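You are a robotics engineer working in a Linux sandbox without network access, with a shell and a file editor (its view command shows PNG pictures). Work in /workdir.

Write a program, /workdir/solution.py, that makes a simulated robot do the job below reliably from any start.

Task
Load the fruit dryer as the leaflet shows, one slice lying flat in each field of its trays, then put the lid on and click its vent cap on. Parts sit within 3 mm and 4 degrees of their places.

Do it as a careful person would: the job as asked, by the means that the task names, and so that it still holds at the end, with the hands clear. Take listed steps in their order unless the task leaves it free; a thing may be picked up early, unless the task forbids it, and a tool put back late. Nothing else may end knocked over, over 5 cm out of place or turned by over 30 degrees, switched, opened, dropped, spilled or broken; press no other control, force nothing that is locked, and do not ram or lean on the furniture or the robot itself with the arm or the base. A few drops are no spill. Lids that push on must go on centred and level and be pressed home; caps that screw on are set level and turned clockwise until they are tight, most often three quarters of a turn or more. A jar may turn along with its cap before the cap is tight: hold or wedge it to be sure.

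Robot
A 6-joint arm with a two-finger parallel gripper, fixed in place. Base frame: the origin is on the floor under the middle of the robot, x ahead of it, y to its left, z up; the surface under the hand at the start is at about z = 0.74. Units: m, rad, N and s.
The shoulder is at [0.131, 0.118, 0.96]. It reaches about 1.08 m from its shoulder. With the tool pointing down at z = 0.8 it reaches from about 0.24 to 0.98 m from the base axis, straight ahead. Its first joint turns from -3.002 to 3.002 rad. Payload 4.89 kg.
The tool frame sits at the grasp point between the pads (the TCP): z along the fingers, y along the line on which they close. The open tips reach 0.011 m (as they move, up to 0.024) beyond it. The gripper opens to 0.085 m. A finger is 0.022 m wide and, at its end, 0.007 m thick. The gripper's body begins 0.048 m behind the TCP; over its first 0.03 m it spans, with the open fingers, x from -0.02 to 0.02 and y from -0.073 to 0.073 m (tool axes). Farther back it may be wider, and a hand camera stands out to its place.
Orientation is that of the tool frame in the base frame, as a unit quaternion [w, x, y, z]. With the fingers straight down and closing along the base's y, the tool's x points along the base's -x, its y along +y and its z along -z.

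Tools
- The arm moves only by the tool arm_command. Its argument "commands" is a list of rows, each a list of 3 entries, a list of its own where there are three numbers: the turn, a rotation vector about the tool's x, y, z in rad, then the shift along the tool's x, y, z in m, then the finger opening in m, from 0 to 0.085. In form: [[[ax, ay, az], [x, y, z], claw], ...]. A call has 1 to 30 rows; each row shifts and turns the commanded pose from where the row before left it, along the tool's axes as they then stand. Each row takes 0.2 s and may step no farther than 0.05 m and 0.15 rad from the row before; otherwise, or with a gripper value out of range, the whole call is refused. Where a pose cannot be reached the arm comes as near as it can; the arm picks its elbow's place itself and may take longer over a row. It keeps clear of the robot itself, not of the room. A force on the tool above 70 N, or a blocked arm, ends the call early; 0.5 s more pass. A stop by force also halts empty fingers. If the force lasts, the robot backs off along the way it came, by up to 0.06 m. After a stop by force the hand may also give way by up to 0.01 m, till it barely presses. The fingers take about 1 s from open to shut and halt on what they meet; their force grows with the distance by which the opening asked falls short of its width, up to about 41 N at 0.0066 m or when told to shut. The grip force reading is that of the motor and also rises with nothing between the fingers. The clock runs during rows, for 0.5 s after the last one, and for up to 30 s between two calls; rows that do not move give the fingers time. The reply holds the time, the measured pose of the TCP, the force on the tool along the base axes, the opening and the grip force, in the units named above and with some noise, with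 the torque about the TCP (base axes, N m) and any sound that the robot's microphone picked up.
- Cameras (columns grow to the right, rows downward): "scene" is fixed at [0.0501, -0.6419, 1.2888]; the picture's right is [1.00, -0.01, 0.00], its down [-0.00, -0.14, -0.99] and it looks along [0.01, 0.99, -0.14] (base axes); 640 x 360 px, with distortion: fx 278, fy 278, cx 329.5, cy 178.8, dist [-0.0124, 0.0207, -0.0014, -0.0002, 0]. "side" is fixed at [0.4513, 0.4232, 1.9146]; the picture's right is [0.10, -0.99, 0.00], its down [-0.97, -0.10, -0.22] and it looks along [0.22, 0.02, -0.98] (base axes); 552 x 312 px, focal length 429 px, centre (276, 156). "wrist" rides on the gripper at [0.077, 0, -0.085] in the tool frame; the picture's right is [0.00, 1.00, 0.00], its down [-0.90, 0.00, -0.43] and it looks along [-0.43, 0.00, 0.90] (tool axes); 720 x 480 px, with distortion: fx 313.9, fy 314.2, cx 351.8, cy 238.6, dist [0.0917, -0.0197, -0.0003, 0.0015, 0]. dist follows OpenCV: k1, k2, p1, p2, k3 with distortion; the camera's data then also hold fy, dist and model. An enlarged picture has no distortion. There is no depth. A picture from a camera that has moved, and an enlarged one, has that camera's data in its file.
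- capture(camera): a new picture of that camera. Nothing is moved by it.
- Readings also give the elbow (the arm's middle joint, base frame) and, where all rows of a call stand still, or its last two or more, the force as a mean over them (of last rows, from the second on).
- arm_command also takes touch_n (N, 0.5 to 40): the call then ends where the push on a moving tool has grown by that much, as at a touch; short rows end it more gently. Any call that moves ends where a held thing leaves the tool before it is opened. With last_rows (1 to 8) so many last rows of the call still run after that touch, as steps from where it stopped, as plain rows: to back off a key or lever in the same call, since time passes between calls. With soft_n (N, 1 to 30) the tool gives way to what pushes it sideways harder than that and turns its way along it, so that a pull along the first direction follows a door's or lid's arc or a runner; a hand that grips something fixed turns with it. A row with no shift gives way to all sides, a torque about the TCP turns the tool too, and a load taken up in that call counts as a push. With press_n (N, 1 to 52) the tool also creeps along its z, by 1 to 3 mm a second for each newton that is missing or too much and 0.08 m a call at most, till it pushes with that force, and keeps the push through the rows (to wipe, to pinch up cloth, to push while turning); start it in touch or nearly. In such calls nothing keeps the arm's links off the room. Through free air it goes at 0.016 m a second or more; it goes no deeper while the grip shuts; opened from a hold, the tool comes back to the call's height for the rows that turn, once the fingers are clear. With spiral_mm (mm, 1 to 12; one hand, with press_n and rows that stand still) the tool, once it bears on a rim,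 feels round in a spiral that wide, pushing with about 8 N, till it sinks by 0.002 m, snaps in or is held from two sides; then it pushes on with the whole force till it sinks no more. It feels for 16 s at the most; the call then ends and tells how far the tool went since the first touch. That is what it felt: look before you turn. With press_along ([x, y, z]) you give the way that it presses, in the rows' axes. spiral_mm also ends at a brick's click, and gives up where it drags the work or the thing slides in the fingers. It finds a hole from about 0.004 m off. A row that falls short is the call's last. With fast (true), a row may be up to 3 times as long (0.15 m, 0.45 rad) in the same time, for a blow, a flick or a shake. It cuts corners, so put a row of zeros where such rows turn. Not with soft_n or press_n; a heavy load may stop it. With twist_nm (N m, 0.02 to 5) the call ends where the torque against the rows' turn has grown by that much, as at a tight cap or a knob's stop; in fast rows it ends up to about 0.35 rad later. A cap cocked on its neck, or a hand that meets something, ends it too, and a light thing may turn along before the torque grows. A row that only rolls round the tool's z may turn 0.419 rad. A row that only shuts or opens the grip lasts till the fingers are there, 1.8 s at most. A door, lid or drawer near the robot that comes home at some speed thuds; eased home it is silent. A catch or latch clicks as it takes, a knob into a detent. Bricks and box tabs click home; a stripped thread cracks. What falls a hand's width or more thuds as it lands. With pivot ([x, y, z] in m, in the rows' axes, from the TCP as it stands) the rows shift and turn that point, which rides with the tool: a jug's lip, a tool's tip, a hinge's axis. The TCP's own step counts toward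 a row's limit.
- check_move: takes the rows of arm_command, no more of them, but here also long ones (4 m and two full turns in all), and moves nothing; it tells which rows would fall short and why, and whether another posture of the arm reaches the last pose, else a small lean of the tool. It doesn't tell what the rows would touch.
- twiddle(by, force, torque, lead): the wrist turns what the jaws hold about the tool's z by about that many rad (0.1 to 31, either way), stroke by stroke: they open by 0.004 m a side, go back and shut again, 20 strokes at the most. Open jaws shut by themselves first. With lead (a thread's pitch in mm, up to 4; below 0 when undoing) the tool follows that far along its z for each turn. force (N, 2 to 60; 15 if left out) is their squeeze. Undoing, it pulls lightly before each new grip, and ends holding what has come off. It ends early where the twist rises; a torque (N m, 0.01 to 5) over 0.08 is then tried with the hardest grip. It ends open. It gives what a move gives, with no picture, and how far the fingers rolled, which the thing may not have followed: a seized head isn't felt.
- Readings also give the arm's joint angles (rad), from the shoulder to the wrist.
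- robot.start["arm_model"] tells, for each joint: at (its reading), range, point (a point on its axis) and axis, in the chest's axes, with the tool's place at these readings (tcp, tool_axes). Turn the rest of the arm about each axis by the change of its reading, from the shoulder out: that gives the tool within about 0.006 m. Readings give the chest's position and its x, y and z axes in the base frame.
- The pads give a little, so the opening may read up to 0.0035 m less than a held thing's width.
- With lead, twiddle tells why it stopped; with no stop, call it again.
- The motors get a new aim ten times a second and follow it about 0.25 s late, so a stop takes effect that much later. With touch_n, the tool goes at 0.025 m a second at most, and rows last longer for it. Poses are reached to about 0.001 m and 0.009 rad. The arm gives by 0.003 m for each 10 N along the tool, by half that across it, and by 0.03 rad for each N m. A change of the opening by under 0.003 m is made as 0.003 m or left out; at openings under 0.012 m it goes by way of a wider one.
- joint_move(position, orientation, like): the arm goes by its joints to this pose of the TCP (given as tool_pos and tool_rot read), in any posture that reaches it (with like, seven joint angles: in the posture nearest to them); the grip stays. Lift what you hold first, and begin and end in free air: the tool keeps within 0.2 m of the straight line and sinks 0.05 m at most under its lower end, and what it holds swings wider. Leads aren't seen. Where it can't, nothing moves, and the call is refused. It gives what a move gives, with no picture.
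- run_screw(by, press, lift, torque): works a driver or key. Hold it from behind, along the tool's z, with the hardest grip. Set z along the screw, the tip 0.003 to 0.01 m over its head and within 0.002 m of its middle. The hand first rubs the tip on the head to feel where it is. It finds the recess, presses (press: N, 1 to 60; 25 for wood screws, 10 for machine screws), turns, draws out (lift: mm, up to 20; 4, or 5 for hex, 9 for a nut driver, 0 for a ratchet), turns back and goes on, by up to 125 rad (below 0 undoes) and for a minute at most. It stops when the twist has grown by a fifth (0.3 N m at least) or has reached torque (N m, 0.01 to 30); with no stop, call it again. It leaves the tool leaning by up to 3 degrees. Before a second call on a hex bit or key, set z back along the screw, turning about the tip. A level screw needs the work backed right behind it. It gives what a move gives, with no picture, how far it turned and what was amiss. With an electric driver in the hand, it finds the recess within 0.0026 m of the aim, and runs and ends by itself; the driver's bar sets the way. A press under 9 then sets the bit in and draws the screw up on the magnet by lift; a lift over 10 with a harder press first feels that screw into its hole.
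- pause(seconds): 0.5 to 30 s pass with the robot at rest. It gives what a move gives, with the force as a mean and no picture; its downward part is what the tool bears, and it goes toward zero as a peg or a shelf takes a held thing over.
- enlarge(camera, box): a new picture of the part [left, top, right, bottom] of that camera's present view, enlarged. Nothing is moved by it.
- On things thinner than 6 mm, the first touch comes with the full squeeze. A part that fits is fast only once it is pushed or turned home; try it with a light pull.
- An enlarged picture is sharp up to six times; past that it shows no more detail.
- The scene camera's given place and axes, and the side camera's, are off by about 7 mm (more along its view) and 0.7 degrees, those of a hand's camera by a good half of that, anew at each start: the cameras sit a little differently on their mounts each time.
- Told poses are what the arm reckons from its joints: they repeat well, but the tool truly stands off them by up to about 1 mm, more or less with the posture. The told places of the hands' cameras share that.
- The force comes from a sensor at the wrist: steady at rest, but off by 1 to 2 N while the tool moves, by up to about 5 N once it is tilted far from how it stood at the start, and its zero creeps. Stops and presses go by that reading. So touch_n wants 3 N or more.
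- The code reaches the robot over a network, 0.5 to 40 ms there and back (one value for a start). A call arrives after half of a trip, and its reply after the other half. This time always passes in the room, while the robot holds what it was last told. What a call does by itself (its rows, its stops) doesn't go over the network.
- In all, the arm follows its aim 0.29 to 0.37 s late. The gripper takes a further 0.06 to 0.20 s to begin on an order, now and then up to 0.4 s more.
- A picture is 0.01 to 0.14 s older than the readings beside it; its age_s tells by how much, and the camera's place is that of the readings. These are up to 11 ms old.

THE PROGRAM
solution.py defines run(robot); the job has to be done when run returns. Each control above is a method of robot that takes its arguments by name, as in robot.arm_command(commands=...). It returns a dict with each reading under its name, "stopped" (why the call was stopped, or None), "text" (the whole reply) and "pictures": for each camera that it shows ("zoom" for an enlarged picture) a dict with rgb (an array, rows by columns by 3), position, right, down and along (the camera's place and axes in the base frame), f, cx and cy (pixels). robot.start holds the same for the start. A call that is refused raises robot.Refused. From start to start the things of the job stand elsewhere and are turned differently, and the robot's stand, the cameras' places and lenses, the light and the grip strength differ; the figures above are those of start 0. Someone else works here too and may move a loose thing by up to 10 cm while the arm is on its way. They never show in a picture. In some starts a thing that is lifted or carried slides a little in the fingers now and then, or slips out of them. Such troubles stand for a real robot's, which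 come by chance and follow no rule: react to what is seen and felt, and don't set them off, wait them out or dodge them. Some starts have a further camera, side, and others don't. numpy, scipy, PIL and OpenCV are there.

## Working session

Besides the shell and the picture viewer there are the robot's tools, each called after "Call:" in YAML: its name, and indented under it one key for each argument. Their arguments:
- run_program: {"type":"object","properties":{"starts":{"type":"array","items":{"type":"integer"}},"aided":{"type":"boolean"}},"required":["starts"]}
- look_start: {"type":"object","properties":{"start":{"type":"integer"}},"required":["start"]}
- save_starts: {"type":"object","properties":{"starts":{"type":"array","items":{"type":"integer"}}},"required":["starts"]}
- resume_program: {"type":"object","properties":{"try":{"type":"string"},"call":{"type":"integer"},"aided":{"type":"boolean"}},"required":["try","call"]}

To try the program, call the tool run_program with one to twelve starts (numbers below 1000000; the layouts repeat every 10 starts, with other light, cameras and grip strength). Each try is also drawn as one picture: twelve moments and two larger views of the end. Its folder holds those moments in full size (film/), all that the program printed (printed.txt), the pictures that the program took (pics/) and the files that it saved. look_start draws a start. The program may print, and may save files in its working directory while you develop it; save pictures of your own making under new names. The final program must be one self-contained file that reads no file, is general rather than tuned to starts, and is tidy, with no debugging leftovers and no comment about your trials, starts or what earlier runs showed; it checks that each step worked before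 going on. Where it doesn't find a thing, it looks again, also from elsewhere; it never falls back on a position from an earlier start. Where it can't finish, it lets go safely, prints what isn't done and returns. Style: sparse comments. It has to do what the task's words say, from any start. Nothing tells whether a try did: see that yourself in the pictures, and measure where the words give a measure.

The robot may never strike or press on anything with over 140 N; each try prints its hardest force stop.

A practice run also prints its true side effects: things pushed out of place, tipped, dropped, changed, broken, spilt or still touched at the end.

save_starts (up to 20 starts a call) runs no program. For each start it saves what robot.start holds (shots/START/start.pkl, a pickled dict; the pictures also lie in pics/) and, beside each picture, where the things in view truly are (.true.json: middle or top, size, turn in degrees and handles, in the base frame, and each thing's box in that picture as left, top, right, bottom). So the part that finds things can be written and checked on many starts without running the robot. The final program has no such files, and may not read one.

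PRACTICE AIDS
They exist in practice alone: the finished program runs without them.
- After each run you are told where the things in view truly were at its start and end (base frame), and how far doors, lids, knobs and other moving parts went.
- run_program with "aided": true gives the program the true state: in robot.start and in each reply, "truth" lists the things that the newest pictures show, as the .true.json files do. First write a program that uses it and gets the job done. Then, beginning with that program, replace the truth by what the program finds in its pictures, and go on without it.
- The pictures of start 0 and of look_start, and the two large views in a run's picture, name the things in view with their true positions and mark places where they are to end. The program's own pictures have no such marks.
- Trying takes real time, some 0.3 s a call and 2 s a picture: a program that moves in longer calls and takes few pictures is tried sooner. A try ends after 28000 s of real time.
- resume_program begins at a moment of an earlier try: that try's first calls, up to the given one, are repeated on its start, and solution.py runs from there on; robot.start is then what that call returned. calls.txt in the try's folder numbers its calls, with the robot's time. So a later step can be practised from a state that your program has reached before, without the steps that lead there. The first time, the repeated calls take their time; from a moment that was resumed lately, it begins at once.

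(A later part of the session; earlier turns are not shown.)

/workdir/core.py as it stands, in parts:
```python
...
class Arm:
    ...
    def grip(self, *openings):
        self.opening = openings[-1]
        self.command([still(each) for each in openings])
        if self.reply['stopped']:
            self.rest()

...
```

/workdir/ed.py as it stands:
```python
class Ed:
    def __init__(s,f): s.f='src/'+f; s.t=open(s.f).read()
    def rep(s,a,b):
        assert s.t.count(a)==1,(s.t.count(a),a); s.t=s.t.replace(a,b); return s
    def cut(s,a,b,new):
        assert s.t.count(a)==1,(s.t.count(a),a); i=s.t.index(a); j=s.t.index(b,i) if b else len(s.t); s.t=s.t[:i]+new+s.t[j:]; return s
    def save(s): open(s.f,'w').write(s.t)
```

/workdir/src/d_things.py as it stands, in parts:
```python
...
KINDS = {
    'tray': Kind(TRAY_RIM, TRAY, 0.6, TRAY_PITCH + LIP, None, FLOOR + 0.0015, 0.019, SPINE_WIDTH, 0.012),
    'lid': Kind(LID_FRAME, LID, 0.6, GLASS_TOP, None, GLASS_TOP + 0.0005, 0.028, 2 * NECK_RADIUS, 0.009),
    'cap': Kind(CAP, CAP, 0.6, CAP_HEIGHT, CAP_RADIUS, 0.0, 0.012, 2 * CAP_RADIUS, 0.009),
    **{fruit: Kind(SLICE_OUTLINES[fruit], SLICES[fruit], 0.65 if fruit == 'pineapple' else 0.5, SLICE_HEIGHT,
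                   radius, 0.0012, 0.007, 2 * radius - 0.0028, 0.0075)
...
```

```bash
cd /workdir && cat src/d_things.py && cat build.py && cat dbg.py
```

```text
# ---------------------------------------------------------------- the loose things

# outline: edges to scan for; edges: to fit; support: the share of them that has to be found;
# floor and contact: the heights that the finger tips stay above and that the pads aim at;
# thickness: between the pads; play: the gap a side.
Kind = namedtuple('Kind', 'outline edges support height radius floor contact thickness play')
KINDS = {
    'tray': Kind(TRAY_RIM, TRAY, 0.6, TRAY_PITCH + LIP, None, FLOOR + 0.0015, 0.019, SPINE_WIDTH, 0.012),
    'lid': Kind(LID_FRAME, LID, 0.6, GLASS_TOP, None, GLASS_TOP + 0.0005, 0.028, 2 * NECK_RADIUS, 0.009),
    'cap': Kind(CAP, CAP, 0.6, CAP_HEIGHT, CAP_RADIUS, 0.0, 0.012, 2 * CAP_RADIUS, 0.009),
    **{fruit: Kind(SLICE_OUTLINES[fruit], SLICES[fruit], 0.65 if fruit == 'pineapple' else 0.5, SLICE_HEIGHT,
                   radius, 0.0012, 0.007, 2 * radius - 0.0028, 0.0075)
       for fruit, radius in SLICE_RADIUS.items()},
}
# The openings to try on a slice, counted from its thickness, and the force that is enough to hold it.
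SOFT_GRIPS = {'pineapple': ((0.0007, 0, -0.0007), 1.0), 'orange': ((0, -0.0007), 1.0), 'kiwi': ((0, -0.001), 0.4)}
# The support needed where a thing lies in the fingers.
HELD_SUPPORT = {'tray': 0.6, 'lid': 0.4, 'cap': 0.6, **dict.fromkeys(SLICES, 0.68)}


def blocks_of(kind, pose):
    if kind == 'tray':
        return tray_blocks(pose)
    if kind == 'lid':
        return [part_block(pose, GLASS_TOP), round_block(pose, NECK_RADIUS, NECK_TOP)]
    return [round_block(pose, KINDS[kind].radius, KINDS[kind].height)]


def body_of(kind):
    """Points on those faces of a thing that may come to bear on something."""
    shape = KINDS[kind]
    if shape.radius:
        return np.vstack([rings([shape.radius], (0, shape.height), 16), rings([shape.radius / 2], [0], 6)])
    return np.array(list(product(np.linspace(-1, 1, 9) * (HALF_LENGTH - 0.002),
                                 np.linspace(-1, 1, 7) * (HALF_WIDTH - 0.002), [0])))


def measure(view, kind, guess, leeway, reach=0.006, held=False):
    """The pose of a thing of this kind near the guess, or None if there is none."""
    if KINDS[kind].radius:
        leeway = leeway * (1, 1, 1, 1, 1, 0.001)
    if kind == 'tray':
        view = view.without_fruit()
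    fits = [fit(view, KINDS[kind].edges * np.r_[1, narrowed, [1] * 10], guess, leeway, reach)
            for narrowed in ((0.99, 0.96) if held and kind in SLICES else (1,))]
    if kind in OTHER_LOOKS and fits[0].support < 0.9:
        fits.append(fit(view, OTHER_LOOKS[kind], guess, leeway, reach))
    found = max(fits, key=lambda each: each.support)
    if kind == 'tray' and found.support > 0.25:
        slip = max(SLAT_PITCH * np.arange(-3, 4),
                   key=lambda slip: in_step(view, found.pose @ level((slip, 0, 0))) - 0.2 * bool(slip))
        if slip:
            found = fit(view, TRAY, found.pose @ level((slip, 0, 0)), leeway, 0.003)
        if in_step(view, found.pose) < 0.6:
            return None
        if found.support > 0.3 and slatted(view, found.pose) > 0.85:
            return found.pose
    if found.support < (HELD_SUPPORT[kind] if held else KINDS[kind].support) or found.spread > 0.003:
        return None
    if kind in SLICES and not has_flesh(view, kind, found.pose):
        return None
    if kind == 'cap' and teal(view.colour(carry(found.pose, rings((0.012, 0.016), [CAP_HEIGHT])))) < 0.4:
        return None
    return found.pose


import sys,glob
src=''.join(open(f).read() for f in sorted(glob.glob('src/[a-y]_*.py'))).rstrip()+'\n'
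open('core.py','w').write(src)
extra=''.join(open(f).read() for f in sys.argv[1:])
open('solution.py','w').write(src+extra)

# ======== debugging wrapper
import pickle as _pk, time as _tm, functools as _ft, traceback as _tb
_LOG = open('log.txt', 'w')
def _ps(p):
    if isinstance(p, Fit): return f'{_ps(p.pose)} sup {p.support:.2f} sp {p.spread*1e3:.2f}'
    if isinstance(p, np.ndarray) and p.shape == (4, 4): return f'[{p[0,3]:.4f} {p[1,3]:.4f} {p[2,3]:.4f} y{np.degrees(yaw_of(p)):.1f} t{np.degrees(tilt_of(p)):.1f}]'
    if isinstance(p, np.ndarray): return str(p.round(4).tolist()) if p.size < 7 else '~'
    if isinstance(p, (list, tuple)): return '(' + ' '.join(map(_ps, p[:3])) + ')'
    if isinstance(p, (float, np.floating)): return f'{p:.4f}'
    if isinstance(p, View): return f'V{getattr(p, "n", "")}'
    if isinstance(p, (Job, Bench, Arm, Hand, Hunt, Relief, dict, np.random.Generator)) or callable(p) or hasattr(p, '__next__'): return ''
    return str(p)
_D = [0]; _N = dict(pic=0, call=0)
def _log(*a): print('  ' * _D[0] + ' '.join(map(str, a)), file=_LOG, flush=True)
def _wrap(f, enter=True):
    @_ft.wraps(f)
    def g(*a, **k):
        head = f.__name__ + ' ' + ' '.join(map(_ps, a))
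        if enter: _log('>', head)
        _D[0] += 1
        try: r = f(*a, **k)
        except Exception as e:
            _D[0] -= 1; _log('!', f.__name__, repr(e)); raise
        _D[0] -= 1
        if r is not None or not enter: _log('<', f.__name__ if enter else head, '=', _ps(r))
        return r
    return g
for _c, _skip in ((Job, ('postures', 'advance', 'field_posture', 'seated', 'nearest_field')), (Hand, ('roomiest', 'route', 'hover', 'carry_over', 'choose_grasp')), (Bench, ('seat', 'blocks', 'blocks_above', 'on_stack', 'capture', 'look', 'go_to_see', 'look_at', 'sweep', 'facing', 'forget', 'field', 'things', 'relief', 'views_round', 'hint', 'note'))):
    for _n, _f in list(vars(_c).items()):
        if callable(_f) and not _n.startswith('_') and _n not in _skip: setattr(_c, _n, _wrap(_f))
Arm.lower = _wrap(Arm.lower, False)
_fit = fit
def fit(view, model, guess, leeway, reach=0.006):
    r = _fit(view, model, guess, leeway, reach)
    if r.support > 0.35 or _D[0] < 4: _log('fit', _ps(view), len(model), _ps(guess), '->', _ps(r))
    return r
_hinit, _hrun = Hunt.__init__, Hunt.run
def _hi(self, views, kind, things, relief):
    _hinit(self, views, kind, things, relief); self.things = things
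def _hr(self, near):
    t = _tm.process_time(); r = _hrun(self, near); ns = [v.n for v in self.views]
    m = np.array([self.marks(r[0][None], i) for i in range(len(ns))])[..., 0]
    _pk.dump(dict(ns=ns, kind=self.kind, things=self.things, blocks=_B[0], near=near, found=r), open(f'h{ns[0]:03d}.pkl', 'wb'))
    c = carry(r[0], UP * {'tray': 0.0165, 'lid': 0.018}.get(self.kind, self.shape.height / 2))
    T = [(np.linalg.norm(x['centre'] - c), x['centre'], x['tilt']) for x in _T[0] if self.kind in x['name']]
    _log('HUNT', self.kind, ns, _ps(r[0]), r[1], 'marks', m.T.round(2).tolist(), 'truth', _ps(min(T)) if T else '', 'cpu', round(_tm.process_time() - t))
    return r
Hunt.__init__, Hunt.run = _hi, _hr
_B, _T = [None], [[]]
_rinit = Relief.__init__
def _ri(self, table, blocks, margin=0.0):
    _rinit(self, table, blocks, margin); _B[0] = (table, [tuple(b) for b in blocks], margin)
Relief.__init__ = _ri
_vinit = View.__init__
def _vi(self, reply, mount, balance):
    _vinit(self, reply, mount, balance); self.n = reply.get('n')
    _pk.dump((mount, balance), open(f'm{self.n:03d}.pkl', 'wb'))
View.__init__ = _vi
_KNOWN = ('time_s', 'tool_pos', 'tool_rot', 'ft_force', 'moment', 'width', 'gripper_force', 'joint angles', 'elbow', 'chest position', 'chest axes', 'joints allow', 'mean force')
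class _Spy:
    def __init__(s, r): s.r = r; s.start = r.start; s.Refused = r.Refused; s.last = r.start; s.truth = {}
    def __getattr__(s, name):
        def call(**k):
            r = getattr(s.r, name)(**k); _N['call'] += 1
            if name == 'capture':
                _N['pic'] += 1; r['n'] = _N['pic']; _T[0] = r.get('truth') or []
                d = {**{k: v for k, v in s.last.items() if k != 'pictures'}, **r}
                p = dict(d['pictures']['wrist']); p['rgb'] = cv2.imencode('.png', p['rgb'])[1]; d['pictures'] = {'wrist': p}
                _pk.dump(d, open(f'p{r["n"]:03d}.pkl', 'wb'))
                _log(f'#{_N["call"]} PIC {r["n"]}')
            else:
                s.last = r
                extra = [l for l in r['text'].split('\n') if not l.startswith(_KNOWN)]
                _log(f'#{_N["call"]} t{r["time_s"]} n{len(k.get("commands", []))}', r['tool_pos'], 'F', r['ft_force'], 'w', r['width'], r['gripper_force'], *[e[:110] for e in extra])
            return r
        return call
_run = run
def run(robot):
    t = _tm.time()
    try: _run(_Spy(robot))
    except Exception: _log(_tb.format_exc()); print(_tb.format_exc()[-600:])
    print('calls', _N, 'real', round(_tm.time() - t), 'cpu', round(_tm.process_time()))
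```

```bash
cd /workdir && sed -n 1,300p src/g_job.py
```

```text
# ---------------------------------------------------------------- the hand

HELD = {'tray': np.array([0.005, 0.003, 0.004, 0.08, 0.08, 0.05]),
        'lid': np.array([0.005, 0.003, 0.004, 0.08, 0.08, 0.05]),
        'cap': np.array([0.005, 0.003, 0.004, 0.002, 0.002, 0.05]),
        **dict.fromkeys(SLICES, np.array([0.005, 0.005, 0.0002, 0.08, 0.08, 0.05]))}
MARGIN = 0.0015
LEANS = (-0.95, 0.3)
TURNS = np.array(sorted(np.arange(-12, 12) * np.pi / 12, key=abs))
SIGHT = np.linspace(CAMERA_AT, (0.015, 0, 0), 25)


def upright(pose):
    """The same place and tilt, without any yaw."""
    axis = np.cross(UP, pose[:3, 2])
    return frame(pose[:3, 3], turn(axis * tilt_of(pose) / (np.linalg.norm(axis) + 1e-12)))


def grasp(kind, thing, yaw, lean):
    """The tool's pose that holds a thing, its finger tips just clear of what lies under them."""
    shape, rotation = KINDS[kind], pointing(yaw, lean)
    tips = shape.floor + MARGIN + 0.011 * abs(np.sin(lean))
    back = tip_length(shape.thickness) - (shape.contact - tips) / np.cos(lean)
    return upright(thing) @ frame(shape.contact * UP - back * rotation[:, 2], rotation)


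def pinch(kind, thing, yaw, lean, aside, depth):
    """The tool's pose that holds a round thing, the tips that deep past the middle of its rim."""
    shape, rotation = KINDS[kind], pointing(yaw, lean)
    offset = rotation @ (aside, 0, depth - tip_length(shape.thickness))
    return upright(thing) @ frame(shape.height / 2 * UP + offset, rotation)


def diagonal(field, yaw):
    """The tool's yaw nearest to this one at which the open fingers fit into a field."""
    return yaw + min((wrap(yaw_of(field) + side * 0.82 - yaw, np.pi) for side in (-1, 1)), key=abs)


class Hand:
    """Takes, carries and sets down one thing at a time, and keeps note of one that went astray."""

    def __init__(self, arm, bench):
        self.arm, self.bench = arm, bench
        self.held = self.hold = self.stray = None
        self.fumbles, self.balked = 0, []

    @property
    def load(self):
        return self.arm.pose @ self.hold

    def holding(self):
        """Whether the thing is between the fingers. A slice is gripped too lightly to feel."""
        if self.held not in SLICES:
            return abs(self.arm.width - KINDS[self.held].thickness) < (0.0015 if self.held == 'tray' else 0.004)
        if clearance(carry(self.arm.pose, SIGHT), self.bench.blocks()) < 0.002:
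            return True
        view = self.bench.look()
        face = view.project(carry(self.load, rings((0.012, 0.016), [SLICE_HEIGHT / 2])))
        share = view.sample(np.float32(view.coloured(self.held)), face).mean()
        return share > (0.3 if self.arm.reply['gripper_force'] > 0.3 else 0.7)

    def roomiest(self, shape, poses, blocks, enough, needed=-1.0, sight=SIGHT[:0]):
        """The index of the first pose within reach that leaves the hand enough room, else of the roomiest."""
        options = [(needed, 1)]
        hand = np.vstack([hand_points(shape.thickness), hand_points(shape.thickness + 2 * shape.play), sight])
        leaflet = Block(level(self.bench.base[:3, 3], self.bench.facing()) @ level((0.33, 0, 0)), 0.2, 1.0, 0.35)
        for index, pose in enumerate(poses):
            if self.arm.reaches(pose, raised(pose, 0.06)):
                near = [block for block in blocks if apart(block.pose, pose) < 0.3] + [leaflet]
                options.append((min(clearance(carry(pose, hand), near), enough), -index))
                if options[-1][0] == enough:
                    break
        return None if max(options) is options[0] else -max(options)[1]

    def choose_grasp(self, kind, thing, postures):
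        poses = [grasp(kind, thing, *posture) for posture in postures]
        index = self.roomiest(KINDS[kind], poses, self.bench.blocks_above(thing), 0.005, -0.001, SIGHT)
        return None if index is None else postures[index]

    def hover(self, shape, pose):
        arm = self.arm
        arm.opening = shape.thickness + 2 * shape.play
        clear = self.bench.relief(0.004).depth(carry(pose, hand_points(arm.opening))).max() + 0.015
        arm.travel(arm.drawn_in(raised(pose, max(clear, 0.05 if shape.radius else 0.1))), self.bench.cruise)

    def close_on(self, kind, thing):
        arm, thickness = self.arm, KINDS[kind].thickness
        if kind in SLICES:
            openings, enough = SOFT_GRIPS[kind]
            arm.grip_softly(thickness + np.array(openings), enough)
        else:
            arm.grip(0.0)
        self.held, self.hold = kind, np.linalg.inv(arm.pose) @ thing
        self.hold[1, 3] = 0

    def take(self, kind, thing, postures):
        """Grips a loose thing where a last look shows it. Tells the pose that it has there."""
        arm, bench, shape = self.arm, self.bench, KINDS[kind]
        bench.forget(kind, thing)
        posture = self.choose_grasp(kind, thing, postures)
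        self.stray = kind, thing
        self.fumbles += 1
        if posture is None:
            raise Mishap(f'the {kind} is hard to reach')
        yaw, lean = posture
        self.hover(shape, grasp(kind, thing, yaw, lean))
        view = bench.look()
        seen = measure(view, kind, thing, np.array([0.02, 0.02, 0.005, 0.01, 0.01, 0.1]), 0.01)
        if seen is None:
            raise Mishap(f'the {kind} is not where it was')
        if not shape.radius:
            yaw += wrap(yaw_of(seen) - yaw_of(thing))
        thing = level(seen[:3, 3], yaw if shape.radius else yaw_of(seen))
        pose = grasp(kind, thing, yaw, lean)
        if not shape.radius:
            arm.move(raised(pose, 0.04))
        if arm.lower(pose, 0.011 if kind in SLICES else 0.0) > 0.003:
            raise Mishap(f'the fingers met something above the {kind}')
        if kind in SLICES:
            # The finger tips have felt the height that the slice lies at, which places it along the line of sight.
            ground = carry(arm.pose, hand_points(arm.width))[:, 2].min() if arm.reply['stopped'] else seen[2, 3]
            sight = seen[:3, 3] + SLICE_HEIGHT * UP - view.pose[:3, 3]
            thing = shifted(thing, sight * (ground - seen[2, 3]) / sight[2])
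            arm.move(grasp(kind, thing, yaw, lean), step=0.004)
        elif arm.reply['stopped']:
            arm.move(raised(arm.aim, MARGIN))
        self.close_on(kind, thing)
        try:
            self.check_hold()
        except Mishap:
            self.held = None
            raise
        self.fumbles = 0
        if not shape.radius:
            bench.homes[kind].insert(0, thing)
        return thing

    def check_hold(self):
        """Measures how the thing lies in the fingers, and returns the view with it blanked out."""
        kind, view, expected = self.held, self.bench.look(), self.load
        seen = measure(view, kind, expected, HELD[kind], 0.01, held=True)
        if seen is None or (apart(seen, expected) > 0.005 if kind in SLICES else not self.holding()):
            raise Mishap(f'the {kind} does not lie in the fingers as it should')
        if KINDS[kind].radius:
            view.hide(carry(seen, body_of(kind)))
        if kind not in SLICES:
            self.hold = np.linalg.inv(view.tool) @ seen
        return view

    def route(self, goal):
        """Poses that lead to above the goal, no higher than the hand and its load have to go."""
        arm, relief = self.arm, self.bench.relief(0.02)
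        body = np.vstack([hand_points(arm.width), carry(self.hold, body_of(self.held))])
        line = [arm.aim] + arm.line(arm.aim, goal, 0.015)
        needs = np.array([pose[2, 3] + relief.depth(carry(pose, body)).max() + 0.016 for pose in line])
        heights = np.minimum(np.maximum.accumulate(needs), np.maximum.accumulate(needs[::-1])[::-1])
        heights = heights.max() - (heights.max() - np.maximum(heights[:-1], heights[1:])) // 0.02 * 0.02
        path = []
        for height, legs in groupby(range(len(heights)), heights.__getitem__):
            legs = list(legs)
            path += [at_height(line[index], height) for index in (legs[0], legs[-1] + 1)]
        return [arm.drawn_in(pose) for pose in path]

    def carry_over(self, goal, check):
        """Brings the tool above the goal; where the load seems to slip, it is checked first."""
        for _ in range(6):
            if self.arm.move(*self.route(goal), step=0.03):
                return
            if not self.arm.felt_slip:
                break
            check()
        raise Mishap(f'the {self.held} could not be carried: {self.arm.reply["stopped"]}')

    def carry_to(self, target):
        self.carry_over(target @ np.linalg.inv(self.hold), self.check_hold)
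        return self.check_hold()

    def lower_onto(self, target, beyond):
        """Lowers the held thing until it bears. Tells the height left over."""
        for _ in range(4):
            short = self.arm.lower(target @ np.linalg.inv(self.hold), beyond)
            if not self.arm.felt_slip or short < 0.001:
                break
            self.check_hold()
        return short

    def release(self, gap):
        self.arm.grip(KINDS[self.held].thickness + gap)
        self.held = self.stray = None
        self.arm.lift(0.035)

    def withdraw(self, free_force):
        """Lets go of a slice in a field. A finger that bears on the tray backs off, or it would drag the tray up."""
        arm = self.arm
        arm.grip(KINDS[self.held].thickness + 0.0047)
        self.held = self.stray = None
        eased = shifted(arm.aim, np.clip(0.00035 * (arm.force - free_force), -0.0008, 0.0008) * (1, 1, 0))
        arm.move(eased, eased @ level((0, 0, -0.012)), step=0.004)
        arm.grip(arm.opening - 0.006)
        arm.lift(0.025)

    def set_down(self, target):
        soft, free_force = self.held in SLICES, self.arm.force
        if self.lower_onto(target, 0.001 if soft else 0.004) > 0.003:
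            raise Mishap(f'the {self.held} caught on something')
        if soft:
            self.withdraw(free_force)
        else:
            self.release(0.014)

    def resting_pose(self):
        """The tool's pose that lays the held thing, as level as may be, on a free place that one came from."""
        kind, bench, body = self.held, self.bench, body_of(self.held)
        homes = bench.homes[kind]
        if kind in SLICES:
            homes = sorted((home for fruit in SLICES for home in bench.homes[fruit]),
                           key=lambda home: (apart(home, self.load) < 0.06, apart(home, self.load)))
        if kind == 'cap':
            homes = sorted(bench.homes['tray'], key=range_of)
        home = max(homes + [level((*self.load[:2, 3], bench.table), yaw_of(self.load))],
                   key=lambda pose: min(clearance(carry(pose, body), bench.blocks_above(pose)), 0.008))
        if not KINDS[kind].radius:
            return alike(home, self.load) @ np.linalg.inv(self.hold)
        lean = np.clip(np.arctan2(-self.hold[0, 2], -self.hold[2, 2]), *LEANS)
        middle = carry(self.hold, KINDS[kind].height / 2 * UP)
        points = np.vstack([carry(self.hold, body), hand_points(self.arm.width)])
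        yaw, poses = yaw_of(self.arm.aim) + np.pi, []
        for turned in TURNS:
            rotation = pointing(yaw + turned, lean)
            pose = frame(home[:3, 3] - rotation @ middle, rotation)
            poses.append(raised(pose, home[2, 3] - carry(pose, points)[:, 2].min()))
        index = self.roomiest(KINDS[kind], poses, bench.blocks_above(home), 0.005)
        if index is None:
            raise Mishap(f'there is no place for the {kind}')
        return poses[index]

    def put_back(self):
        def check():
            if not self.holding():
                raise Mishap(f'the {kind} slipped out of the fingers')

        kind, pose = self.held, self.resting_pose()
        self.carry_over(pose, check)
        for _ in range(4):
            self.arm.lower(pose, 0.001 if kind in SLICES else 0.01)
            if not self.arm.felt_slip:
                break
        place = self.load
        self.release(0.014)
        self.stray = kind, place

    def let_go(self):
        """Puts back what the hand holds, or else sets it down where it is, and lifts the hand clear."""
        arm, bench = self.arm, self.bench
        try:
            if self.held and self.holding():
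                self.put_back()
        except Mishap:
            if self.holding():
                arm.lower(raised(arm.aim, bench.relief().depth(carry(self.load, body_of(self.held))).max()), 0.005)
        if self.held:
            self.stray, self.held = (self.held, self.load), None
        if arm.opening < 0.06 and arm.aim[2, 3] < bench.cruise:
            arm.grip(np.clip(arm.width + 0.005, 0.013, OPEN))
        arm.lift(max(bench.cruise - arm.aim[2, 3], 0))
        arm.grip(OPEN)

    def pick_up(self, kind, thing, random):
        """Grips a thing that lies askew or on others, and puts it back where it came from."""
        shape, options, self.fumbles = KINDS[kind], [], 0
        if shape.radius:
            for yaw, lean, aside, depth in product(TURNS, np.arange(-15, 15) * 0.2,
                                                   (0, 0.006, -0.006), (0.007, 0.0045, 0.0025)):
                if kind == 'cap' or abs(lean) < 2:
                    left = abs(lean - np.clip(lean, *LEANS))
                    cost = 3 * left + 0.5 * abs(lean) + 60 * abs(aside) - 60 * depth
                    options.append((cost, pinch(kind, thing, yaw, lean, aside, depth)))
        else:
            own = yaw_of(np.linalg.inv(upright(thing)) @ thing)
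            for yaw, lean in product(np.arange(0, 6, np.pi if kind == 'tray' else np.pi / 2), np.arange(-3, 3) * 0.15):
                options.append((2 * abs(lean), grasp(kind, thing, own + yaw, lean)))
        balked = np.array([pose[:3, 1] for pose in self.balked if apart(pose, thing) < 0.03] + [0 * UP])
        options = [(cost + np.arccos(-pose[2, 2]) + 2 * (np.abs(balked @ pose[:3, 1]) > 0.94).sum()
                    + random.uniform(0, 0.3), pose) for cost, pose in options if pose[2, 2] < -0.5]
        poses = [pose for _, pose in sorted(options, key=lambda option: option[0])]
        blocks = self.bench.blocks() + [Block(level((*thing[:2, 3], self.bench.table)), 1.0, 1.0, 0.0)]
        index = self.roomiest(shape, poses, blocks, 0.002, 0.001)
        if index is None:
            shape = shape._replace(play=shape.play / 2)
            index = self.roomiest(shape, poses, blocks, 0.002)
        if index is None:
            raise Mishap(f'the {kind} is out of reach')
        self.balked.append(poses[index])
        self.hover(shape, poses[index])
        if self.arm.lower(poses[index]) > 0.005:
            raise Mishap(f'the fingers met something above the {kind}')
        self.close_on(kind, thing)
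        if not self.holding():
            self.held = None
            raise Mishap(f'the fingers missed the {kind}')
```

```bash
cd /workdir && sed -n 300,600p src/g_job.py; cat x_haz.py; cat res.py
```

```text
            raise Mishap(f'the fingers missed the {kind}')
        self.balked.pop()
        self.put_back()


# ---------------------------------------------------------------- the job

STEPS = ['find the dryer', 'set the first tray', 'fill it', 'set the second tray', 'fill it',
         'put the lid on', 'put the cap on', 'click the cap home']


class Job:
    def __init__(self, robot):
        self.arm = Arm(robot)
        self.bench = Bench(robot, self.arm)
        self.hand = Hand(self.arm, self.bench)
        self.random = np.random.default_rng(0)
        self.done, self.nudges, self.pressed = 0, Counter(), False

    def advance(self):
        """Looks at how things stand, and does what comes next."""
        bench = self.bench
        if not self.done:
            bench.find_base()
            bench.survey()
            self.done = 1
        elif self.hand.stray:
            self.recover(*self.hand.stray)
        else:
            view, parts = bench.view_stack(), len(bench.stack)
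            if 'lid' in bench.stack:
                self.close_vent(view)
            elif not parts or self.fill(view, LEAFLET[parts - 1]):
                self.done = 2 * parts + 1
                self.stack_up('tray' if parts < len(LEAFLET) else 'lid')

    def recover(self, kind, near):
        """Finds a thing that went astray, and brings it to lie flat and free again."""
        bench, hand, shape = self.bench, self.hand, KINDS[kind]
        hand.stray = None
        thing = bench.find_stray(kind, near)
        if not shape.radius and self.seated(thing):
            return self.add_to_stack(kind)
        if bench.on_stack(thing):
            if kind in SLICES and bench.stack[-1:] == ['tray'] and self.slide_home(kind, thing):
                return
            off_neck = change_to(thing, raised(bench.top, GLASS_TOP))[:3]
            if kind == 'cap' and np.linalg.norm(off_neck) < 0.008 and tilt_of(thing) < 0.15:
                return
        elif bench.lies_free(kind, thing) and hand.fumbles < 3:
            return bench.loose[kind].append(level(thing[:3, 3], yaw_of(thing)))
        hand.stray = kind, thing
        hand.pick_up(kind, thing, self.random)

    def next_loose(self, kind):
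        thing = self.bench.hint(kind)
        if thing is None:
            aside = 0.08 * heading(self.random.uniform(0, 2 * np.pi))
            self.hand.stray = kind, shifted(self.bench.top, aside - 0.08 * heading(self.bench.facing()))
            raise Mishap(f'no {kind} is in sight')
        return thing

    def nearest_field(self, piece):
        return min(BACK_ROW + FRONT_ROW, key=lambda place: apart(piece, self.bench.field(place)))

    def slide_home(self, fruit, piece):
        """Slides a slice that fell into the tray toward its field, if that is free. Tells whether it is."""
        bench, place = self.bench, self.nearest_field(piece)
        field = bench.field(place)
        if LEAFLET[len(bench.stack) - 1][place] != fruit or any(apart(field, other) < 0.02 for _, other in bench.laid):
            return False
        if tilt_of(piece) < 0.07 and abs(piece[2, 3] - field[2, 3]) < 0.003:
            bench.laid.append((fruit, level((*piece[:2, 3], field[2, 3]))))
            return True
        if tilt_of(piece) > 0.7 or self.nudges[place] > 2:
            return False
        self.hand.stray = fruit, piece
        self.nudge(fruit, piece, place)
        return True

    def seated(self, pose):
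        seat = self.bench.seat(len(self.bench.stack))
        return abs(pose[2, 3] - seat[2, 3]) < 0.002 and tilt_of(pose) < 0.015 and apart(pose, seat) < 0.01

    def add_to_stack(self, kind):
        self.bench.stack.append(kind)
        self.bench.laid, self.nudges = [], Counter()
        self.done += 1

    def postures(self, kind, thing, leans=(0.0, 0.1, 0.2)):
        """Yaws and leans for a tray or the lid, the same on the table as on the dryer."""
        seat, postures = self.bench.seat(len(self.bench.stack)), []
        for lean, side in product(leans, (0, 1)):
            turned = (np.pi / 2 if kind == 'lid' else np.pi) + side * np.pi
            pose = grasp(kind, seat, yaw_of(seat) + turned, lean)
            if self.arm.reaches(pose, raised(pose, 0.03)):
                postures.append((yaw_of(alike(thing, seat)) + turned, lean))
        return postures

    def way_near(self, tray, blocks):
        """Two shifts, one after the other, that bring a tray to where the hand reaches its middle."""
        rim = carry(tray, outline(0, 0, ANY)[::3, :3])
        shifts = [np.array([x, y, 0]) for x, y in product(np.arange(-0.3, 0.1, 0.01), repeat=2)]
        for shift in sorted(shifts, key=np.linalg.norm):
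            goal = shifted(tray, shift)
            if any(self.arm.reaches(raised(grasp('tray', goal, *posture), 0.13))
                   for posture in self.postures('tray', goal, [0])):
                for corner in (shift / 2, shift * (1, 0, 0), shift * (0, 1, 0)):
                    way = np.vstack([np.linspace(shift, corner, 8), np.linspace(corner, 0, 8)])
                    if all(clearance(rim + step, blocks) > min(0.2 * np.linalg.norm(step) - 0.002, 0.008)
                           for step in way):
                        return corner, shift
        raise Mishap('there is no room to draw the tray near')

    def wall_grasp(self, tray, shifts, blocks):
        """The tool's pose on a wall of a tray, within reach after each of the shifts too."""
        along, across = HALF_LENGTH - WALL_WIDTH / 2, HALF_WIDTH - WALL_WIDTH / 2
        spots = [(x, y, 0) for x, y in product((0.06, -0.06, 0.085, -0.085), (across, -across))]
        spots += [(x, y, np.pi / 2) for x, y in product((along, -along), (0.04, -0.04))]
        poses = [grasp('tray', tray @ level((x, y, 0.002)), yaw_of(tray) + yaw + side, sign * lean)
                 for lean, sign, (x, y, yaw), side in product(np.arange(0, 0.7, 0.15), (1, -1), spots, (0, np.pi))]
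        poses = [pose @ frame((0, 0, 0), turn((cant, 0, 0))) for cant in (0, 0.12, -0.12) for pose in poses]
        poses = [pose for pose in poses if all(self.arm.reaches(shifted(pose, shift)) for shift in shifts)]
        index = self.hand.roomiest(KINDS['tray'], poses, blocks, 0.005, 0.0)
        if index is None:
            raise Mishap('the tray is out of reach')
        return poses[index]

    def draw_near(self, tray):
        """Pulls a tray by a wall to a free place where the hand reaches its middle."""
        arm, bench = self.arm, self.bench
        seen = measure(bench.look_at(tray[:3, 3], 0.3, bearing_of(tray)), 'tray', tray, LYING, 0.01)
        bench.forget('tray', tray)
        self.hand.stray = 'tray', tray
        if seen is None:
            raise Mishap('the tray is not where it was')
        blocks = bench.blocks_above(seen)
        shifts = self.way_near(seen, blocks)
        pose, goal = self.wall_grasp(seen, shifts, blocks), shifted(seen, shifts[-1])
        arm.opening = 0.025
        arm.travel(raised(pose, 0.05), bench.cruise)
        if arm.lower(pose) > 0.004:
            raise Mishap('the fingers met something above the tray')
        arm.grip(0.0)
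        if abs(arm.width - WALL_WIDTH) > 0.003:
            raise Mishap('the fingers missed the tray')
        arm.move(*(shifted(pose, shift) for shift in shifts), step=0.015)
        arm.grip(0.025)
        self.hand.stray = None
        bench.loose['tray'].append(goal)
        return goal

    def stack_up(self, kind):
        """Sets a tray or the lid on the dryer."""
        bench, hand = self.bench, self.hand
        thing = self.next_loose(kind)
        poses = [raised(grasp(kind, thing, *posture), 0.06) for posture in self.postures(kind, thing)]
        if kind == 'tray' and not any(map(self.arm.reaches, poses)):
            thing = self.draw_near(thing)
        thing = hand.take(kind, thing, self.postures(kind, thing))
        seat = alike(bench.seat(len(bench.stack)), thing)
        hand.carry_to(seat)
        hand.set_down(seat)
        hand.stray = kind, seat
        seen = measure(bench.look_at(raised(seat, TRAY_PITCH)[:3, 3], 0.24, bench.facing()), kind, seat, LOOSE)
        if seen is None or not self.seated(seen):
            raise Mishap(f'the {kind} is not seated')
        hand.stray = None
        self.add_to_stack(kind)

    def field_posture(self, fruit, field):
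        """The diagonal of a field along which the fingers fit, and the lean that reaches it."""
        yaw = diagonal(field, bearing_of(field))
        for lean in np.arange(0, 0.5, 0.04):
            if self.arm.reaches(raised(grasp(fruit, field, yaw, lean), 0.05)):
                return yaw, lean
        raise Mishap('a field of the tray is out of reach')

    def lay(self, fruit, place):
        """Lays a slice in a field of the topmost tray."""
        bench, hand = self.bench, self.hand
        yaw, lean = self.field_posture(fruit, bench.field(place))
        turns = sorted(np.arange(-7, 8) * 0.25, key=abs)
        hand.take(fruit, self.next_loose(fruit), [(yaw + bench.askew + each, lean) for each in turns])
        bench.follow_stack(hand.carry_to(level(bench.field(place)[:3, 3], yaw)), anywhere=False)
        field = bench.field(place)
        hand.set_down(level(field[:3, 3], diagonal(field, yaw)))
        self.nudges[place] = 0

    def nudge(self, fruit, piece, place):
        """Slides a slice to the middle of its field with the finger tips on its top."""
        arm, field = self.arm, self.bench.field(place)
        self.nudges[place] += 1
        rotation = pointing(*self.field_posture(fruit, field))
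        top = carry(piece, SLICE_HEIGHT * UP)
        tips = top + (0.011 * abs(rotation[2, 0]) + 0.02 * np.sin(tilt_of(piece))) * UP
        pose = frame(tips - tip_length(0.028) * rotation[:, 2], rotation)
        shift = (field[:3, 3] - top) * (1, 1, 0)
        arm.opening = 0.028
        arm.travel(raised(pose, 0.03), self.bench.cruise)
        if abs(arm.lower(pose, 0.006)) < 0.005:
            if tilt_of(piece) < 0.04 and piece[2, 3] < field[2, 3] + 0.002:
                arm.move(raised(arm.aim, -0.0006), shifted(raised(arm.aim, -0.0006), shift), step=0.001, touch_n=7)
            else:
                arm.move(shifted(arm.aim, shift), step=0.001, press_n=3.0)
        arm.lift(0.04)

    def fill(self, view, wanted):
        """Does the next thing that the topmost tray needs. Tells whether it needed nothing."""
        bench, vacant = self.bench, dict(wanted)
        bench.note_laid(view)
        for fruit, piece in bench.laid:
            place = self.nearest_field(piece)
            belongs = vacant.pop(place, None) == fruit
            if belongs and apart(piece, bench.field(place)) < 0.0014 + 0.0002 * min(self.nudges[place], 4):
                continue
            bench.laid = [entry for entry in bench.laid if entry[1] is not piece]
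            if belongs and self.nudges[place] < 6:
                self.nudge(fruit, piece, place)
            else:
                self.hand.stray = fruit, piece
                self.hand.pick_up(fruit, piece, self.random)
            return False
        for place, fruit in product(vacant, set(wanted.values())):
            floor = view.project(carry(bench.field(place), rings((0.012, 0.02, 0.027), [SLICE_HEIGHT])))
            if view.sample(np.float32(view.coloured(fruit)), floor).mean() > 0.3:
                self.hand.stray = fruit, bench.field(place)
                raise Mishap(f'a slice of {fruit} does not lie flat')
        if vacant:
            place = max(vacant, key=lambda place: apart(bench.field(place), self.next_loose(vacant[place])))
            self.lay(vacant[place], place)
        return not vacant

    def close_vent(self, view):
        bench = self.bench
        cap = measure(view, 'cap', raised(bench.top, GLASS_TOP + 0.002), HELD['cap'])
        if cap is None or apart(cap, bench.top) > 0.003:
            self.done, self.pressed = STEPS.index('put the cap on'), False
            self.put_cap()
        elif not self.pressed:
            self.done = STEPS.index('click the cap home')
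            self.press_cap()
        else:
            self.done = len(STEPS)

    def put_cap(self):
        arm, bench, hand = self.arm, self.bench, self.hand
        cap = self.next_loose('cap')
        # Far out, the hand leans with its camera on top, clear of the table.
        postures = [(bearing_of(cap) + aside + np.pi * (lean > 0.3), -lean if lean > 0.3 else lean)
                    for lean in np.arange(0, 1.15, 0.05) for aside in TURNS]
        cap = hand.take('cap', cap, postures)
        yaw = yaw_of(cap) + bearing_of(bench.top) - bearing_of(cap)
        necks = [level(raised(bench.top, GLASS_TOP)[:3, 3], yaw + turned) for turned in TURNS]
        neck = max(necks, key=lambda neck: arm.reaches(raised(neck @ np.linalg.inv(hand.hold), 0.05)))
        hand.carry_to(neck)
        arm.heard_snap = False
        if hand.lower_onto(neck, 0.003) > 0.008 and hand.holding():
            arm.feel_in(8)
        self.pressed = arm.heard_snap
        if not self.pressed and not (hand.holding() and hand.load[2, 3] < neck[2, 3] + 0.008):
            raise Mishap('the cap did not go onto the neck')
        hand.release(0.016)

    def press_cap(self):
        arm, bench = self.arm, self.bench
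        height = GLASS_TOP + CAP_HEIGHT + 0.002 + tip_length(0.012)
        pose = frame(bench.top[:3, 3] + height * UP, pointing(bench.facing()))
        arm.opening = 0.012
        arm.travel(raised(pose, 0.03), bench.cruise)
        if arm.lower(pose, 0.004) < 0.008:
            for force in (12, 30):
                if not arm.heard_snap:
                    arm.move(raised(arm.aim, -0.015), step=0.0008, touch_n=force)
        self.pressed = arm.heard_snap or arm.pose[2, 3] < pose[2, 3] + 0.002
        arm.lift(0.04)
        if not self.pressed:
            self.hand.stray = 'cap', raised(bench.top, GLASS_TOP)
            raise Mishap('the cap does not go home')


def run(robot):
    job, best, idle = Job(robot), (0, 0), 0
    while job.done < len(STEPS) and idle < 25:
        try:
            job.advance()
        except (Mishap, ValueError) as mishap:
            print(f'Looking again: {mishap}')
            job.hand.let_go()
            job.bench.askew = job.random.uniform(-0.25, 0.25)
        progress = job.done, len(job.bench.laid)
        best, idle = max(best, progress), 0 if progress > best else idle + 1
    if job.done < len(STEPS):
        job.hand.let_go()
        print('Not done: ' + ', '.join(STEPS[job.done:]))
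    else:
        print('The dryer is loaded and closed; its cap', 'clicked.' if job.arm.heard_snap else 'is at its full depth.')



def run(robot):
    import pickle
    job = Job(robot); arm, bench = job.arm, job.bench
    bench.look_at(np.array([0.68, 0.17, 0.75]), 0.42, 0.2)
    truth = robot.capture(camera='wrist')['truth']
    things = [(f, np.array(t['centre'])) for t in truth for f in SLICES if f in t['name']]
    seed = int(things[0][1][0] * 1e3 + things[0][1][1] * 1e6); rnd = np.random.default_rng(seed)
    OFF = dict(orange=(2.1, 1.4, 0.7, 0, -0.7), kiwi=(2, 1, 0, -1, -2), pineapple=(1.4, 0.7, 0, -0.7, -1.4))
    out = []
    for fruit in ('orange', 'kiwi', 'pineapple'):
        conds = [(o, p) for o in OFF[fruit] for p in 'AB']; conds = [conds[i] for i in rnd.permutation(10)]
        for c in [t[1] for t in things if t[0] == fruit][:3]:
            T = KINDS[fruit].thickness
            for yaw in (0.8, -0.8, 0.0)[:3 if fruit == 'orange' else 2]:
                off, pat = conds.pop(); ask = T + off / 1e3
                pose = grasp(fruit, level((c[0], c[1], 0.752)), yaw, 0.0)
                arm.opening = T + 0.015
                arm.travel(raised(pose, 0.03), 0.8)
                for k in range(24 if fruit == 'orange' else 14):
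                    arm.opening = T + 0.015
                    arm.move(shifted(pose, rnd.normal(size=3) * 0.0004), step=0.015)
                    t0 = arm.reply['time_s']
                    up = [[0, 0, 0], [0, 0, -0.001 * (pat == 'B')], ask]
                    r = robot.arm_command(commands=[still(ask + 0.0062), still(ask + 0.0031), up, up, still(ask)])
                    q = arm.reply = robot.pause(seconds=0.5)
                    out.append((fruit, off, pat, k, round(r['time_s'] - t0, 1), (r['width'] - ask) * 1e3, r['gripper_force'], bool(r['stopped']), (q['width'] - ask) * 1e3, q['gripper_force']))
                    arm.aim = arm.pose
                    arm.grip(T + 0.015)
                    if r['stopped'] and fruit == 'orange': break
                arm.move(raised(pose, 0.03), step=0.015)
                pickle.dump(out, open('haz.pkl', 'wb'))
"""Checks the last truth of each aided try against the leaflet."""
import sys,glob,os,re
from dv import *
for d in sorted(glob.glob(f'runs/{int(sys.argv[1]):03d}_start*')):
    L=open(d+'/log.txt').read()
    T=pickle.load(open(sorted(glob.glob(d+'/p[0-9]*.pkl'))[-1],'rb')).get('truth') or []
    trays=[x for x in T if x['name']=='drying tray']; errs=[]
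    for x in T:
        if any(f in x['name'] for f in SLICES) and trays:
            t=min(trays,key=lambda t:abs(t['centre'][2]-0.002-x['centre'][2])); P=level(t['centre'],np.radians(t['yaw']))
            errs.append(round(1e3*min(np.hypot(*(carry(P,(*p,0))-x['centre'])[:2]) for p in BACK_ROW+FRONT_ROW),1))
    W={}
    for k,w,f in re.findall(r'> close_on  (pine|kiwi|oran).*\n.* w (\S+) (\S+)',L): W.setdefault(k,[]).append(float(f))
    print(d[5:],'errs',len(errs),sorted(errs)[-3:],'hunts',L.count('HUNT'),'pick',L.count('> pick_up'),'nudge',L.count('> nudge'),'snap',L.count('heard: snap'),'thud',L.count('thud'),'left',L.count('left the tool'),'grip',{k:(min(v),max(v)) for k,v in W.items()})
```

```bash
cd /workdir && cat haz.py && python haz.py 037; cat chk.py
```

```text
import pickle,glob,sys,numpy as np
from collections import defaultdict
A=defaultdict(list)
for r in sys.argv[1:]:
  for f in glob.glob(f'runs/{r}*/haz.pkl'):
    for x in pickle.load(open(f,'rb')): A[x[:3]].append(x[3:])
for k in sorted(A):
    a=np.array(A[k],float); ev=(a[:,4]>0)|(np.abs(a[:,2]-a[:,5])>1.1)|(a[:,3]>a[:,6]+4); ok=~ev
    print(k,'n',len(a),'events',ev.sum(),'%.0f%%'%(100*ev.mean()),'err %.1f'%a[ok,5].mean(),'F',np.percentile(a[ok,6],[5,50,95]).round(1),'t',np.percentile(a[ok,1],[50,95]))
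('kiwi', -2, 'A') n 112 events 23 21% err 0.5 F [0.4 1.7 2.5] t [2.1 2.4]
('kiwi', -2, 'B') n 98 events 16 16% err 0.1 F [0.9 1.7 2.4] t [2.    2.195]
('kiwi', -1, 'A') n 84 events 19 23% err 0.2 F [0.6 1.4 2.2] t [2.1  2.56]
('kiwi', -1, 'B') n 56 events 20 36% err -0.1 F [0.4 1.4 2.3] t [2.   2.15]
('kiwi', 0, 'A') n 84 events 16 19% err 0.3 F [0.4 1.  1.4] t [1.9 2.2]
('kiwi', 0, 'B') n 42 events 9 21% err 0.1 F [0.3 0.9 1.6] t [2.   2.18]
('kiwi', 1, 'A') n 70 events 6 9% err 0.3 F [0.2 0.7 1.1] t [1.9 2.1]
('kiwi', 1, 'B') n 84 events 7 8% err 0.3 F [0.2 0.6 1.2] t [1.9 2.1]
('kiwi', 2, 'A') n 28 events 0 0% err 0.2 F [0.  0.3 0.9] t [1.9 2.1]
('kiwi', 2, 'B') n 14 events 0 0% err 0.1 F [0.1 0.7 1.1] t [1.9 2.1]
('orange', -0.7, 'A') n 106 events 3 3% err 1.3 F [2.1 3.8 5.5] t [2.1 2.3]
('orange', -0.7, 'B') n 78 events 6 8% err 1.4 F [2.2 3.4 4.6] t [1.95 2.2 ]
('orange', 0, 'A') n 98 events 6 6% err 1.0 F [0.7 2.8 3.7] t [1.95 2.6 ]
('orange', 0, 'B') n 34 events 4 12% err 1.1 F [2.2 2.9 3.5] t [1.9 2.1]
('orange', 0.7, 'A') n 72 events 6 8% err 0.6 F [0.  0.7 5.2] t [1.9   5.675]
('orange', 0.7, 'B') n 114 events 4 4% err 0.3 F [0.  0.5 2.9] t [1.9 2.2]
('orange', 1.4, 'A') n 102 events 3 3% err 0.4 F [0.  0.8 1.5] t [1.9 2.1]
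('orange', 1.4, 'B') n 149 events 2 1% err 0.4 F [0.  0.6 1.4] t [1.9 2.1]
('orange', 2.1, 'A') n 168 events 0 0% err 0.3 F [0.  0.4 1.1] t [1.9   2.165]
('orange', 2.1, 'B') n 168 events 0 0% err 0.3 F [0.  0.2 0.9] t [1.9 2.1]
('pineapple', -1.4, 'A') n 84 events 0 0% err 2.3 F [ 4.8  7.  11.4] t [2.1  2.47]
('pineapple', -1.4, 'B') n 98 events 1 1% err 2.0 F [4.3 5.7 8.5] t [1.9  2.12]
('pineapple', -0.7, 'A') n 42 events 3 7% err 1.9 F [ 3.1  7.9 10.1] t [2.  2.3]
('pineapple', -0.7, 'B') n 70 events 19 27% err 1.4 F [2.4 3.5 7. ] t [2.  2.3]
('pineapple', 0, 'A') n 56 events 0 0% err 1.3 F [1.1 4.6 6.1] t [1.95  2.525]
('pineapple', 0, 'B') n 70 events 0 0% err 1.3 F [0.6 2.8 5.8] t [1.9   2.155]
('pineapple', 0.7, 'A') n 28 events 0 0% err 0.4 F [0.  0.1 0.7] t [1.9 2.1]
('pineapple', 0.7, 'B') n 42 events 7 17% err 0.8 F [0.2 1.2 3.7] t [1.8 2.8]
('pineapple', 1.4, 'A') n 98 events 0 0% err 0.5 F [0.  0.5 3.1] t [1.9 2.1]
('pineapple', 1.4, 'B') n 84 events 0 0% err 0.3 F [0.  0.1 2.2] t [1.9 2.1]
import numpy as np,sys
def chk(name,base,t1,pine,t2,orange,kiwi,lid,yaw):
    c,s=np.cos(np.radians(yaw)),np.sin(np.radians(yaw)); R=np.array([[c,-s],[s,c]])
    def err(P,t,rows):
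        F=np.array([R@(x,y)+t for x in(-74,0,74) for y in rows]); d=np.linalg.norm(np.reshape(P,(-1,1,2))-F,axis=2)
        assert len(set(d.argmin(1)))==len(F),name
        return d.min(1).max().round(1)
    body=np.array(base)+R@(0,4.7)
    print(name,'pine',err(pine,t1,(39,-39)),'orange',err(orange,t2,(39,)),'kiwi',err(kiwi,t2,(-39,)),'parts',[float(np.linalg.norm(p-body).round(1)) for p in(t1,t2,lid)])
for l in sys.stdin:
    n,*v=l.split(); v=np.array(v,float)
    chk(n,v[0:2],v[2:4],v[4:16],v[16:18],v[18:24],v[24:30],v[30:32],v[32])
```

```bash
cd /workdir && grep -n "SLICE_RADIUS =" src/*.py && python - <<'E'
from ed import Ed
Ed('d_things.py').rep("""SOFT_GRIPS = {'pineapple': ((0.0007, 0, -0.0007), 1.0), 'orange': ((0, -0.0007), 1.0), 'kiwi': ((0, -0.001), 0.4)}""",
"""SOFT_GRIPS = {'pineapple': ((0.0007, 0, -0.0007), 1.0), 'orange': ((0.002, 0.0013, 0.0006), 0.3),
              'kiwi': ((0.002, 0.001, 0), 0.3)}""").save()
Ed('g_job.py').rep("arm.grip(KINDS[self.held].thickness + 0.0047)","arm.grip(max(KINDS[self.held].thickness + 0.0047, arm.opening + 0.0035))").save()
E
python build.py dbg.py; cat t58.py
```

```text
src/a_geo.py:22:SLICE_RADIUS = {'pineapple': 0.029, 'orange': 0.028, 'kiwi': 0.023}
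import re,glob,numpy as np
from collections import Counter
C=Counter(); out=[]; D={}
for d in sorted(glob.glob('runs/02[6-9]*')+glob.glob('runs/03[01]*')):
    try: L=open(d+'/log.txt').read().split('\n')
    except: continue
    t=0;pine=False
    for i,l in enumerate(L):
        g=re.search(r'#\d+ t(\S+) n(\d+) .* w (\S+) (\S+)(.*)',l)
        if not g: continue
        dt=float(g.group(1))-t; t=float(g.group(1))
        m=re.match(r'\s*> close_on  (pine|kiwi|oran)',L[i-1])
        if m:
            r=re.search(r'row (\d)',g.group(5))
            D.setdefault((m.group(1),r.group(1) if r else '-'),[]).append((round(dt,1),float(g.group(3))*1e3,float(g.group(4))))
for k in sorted(D):
    a=np.array(D[k]); print(k,len(a),Counter(a[:,0].tolist()).most_common(8) if k[1]=='-' else ' '.join('%.1fs:%.1f/%.1f'%tuple(x) for x in a))
```

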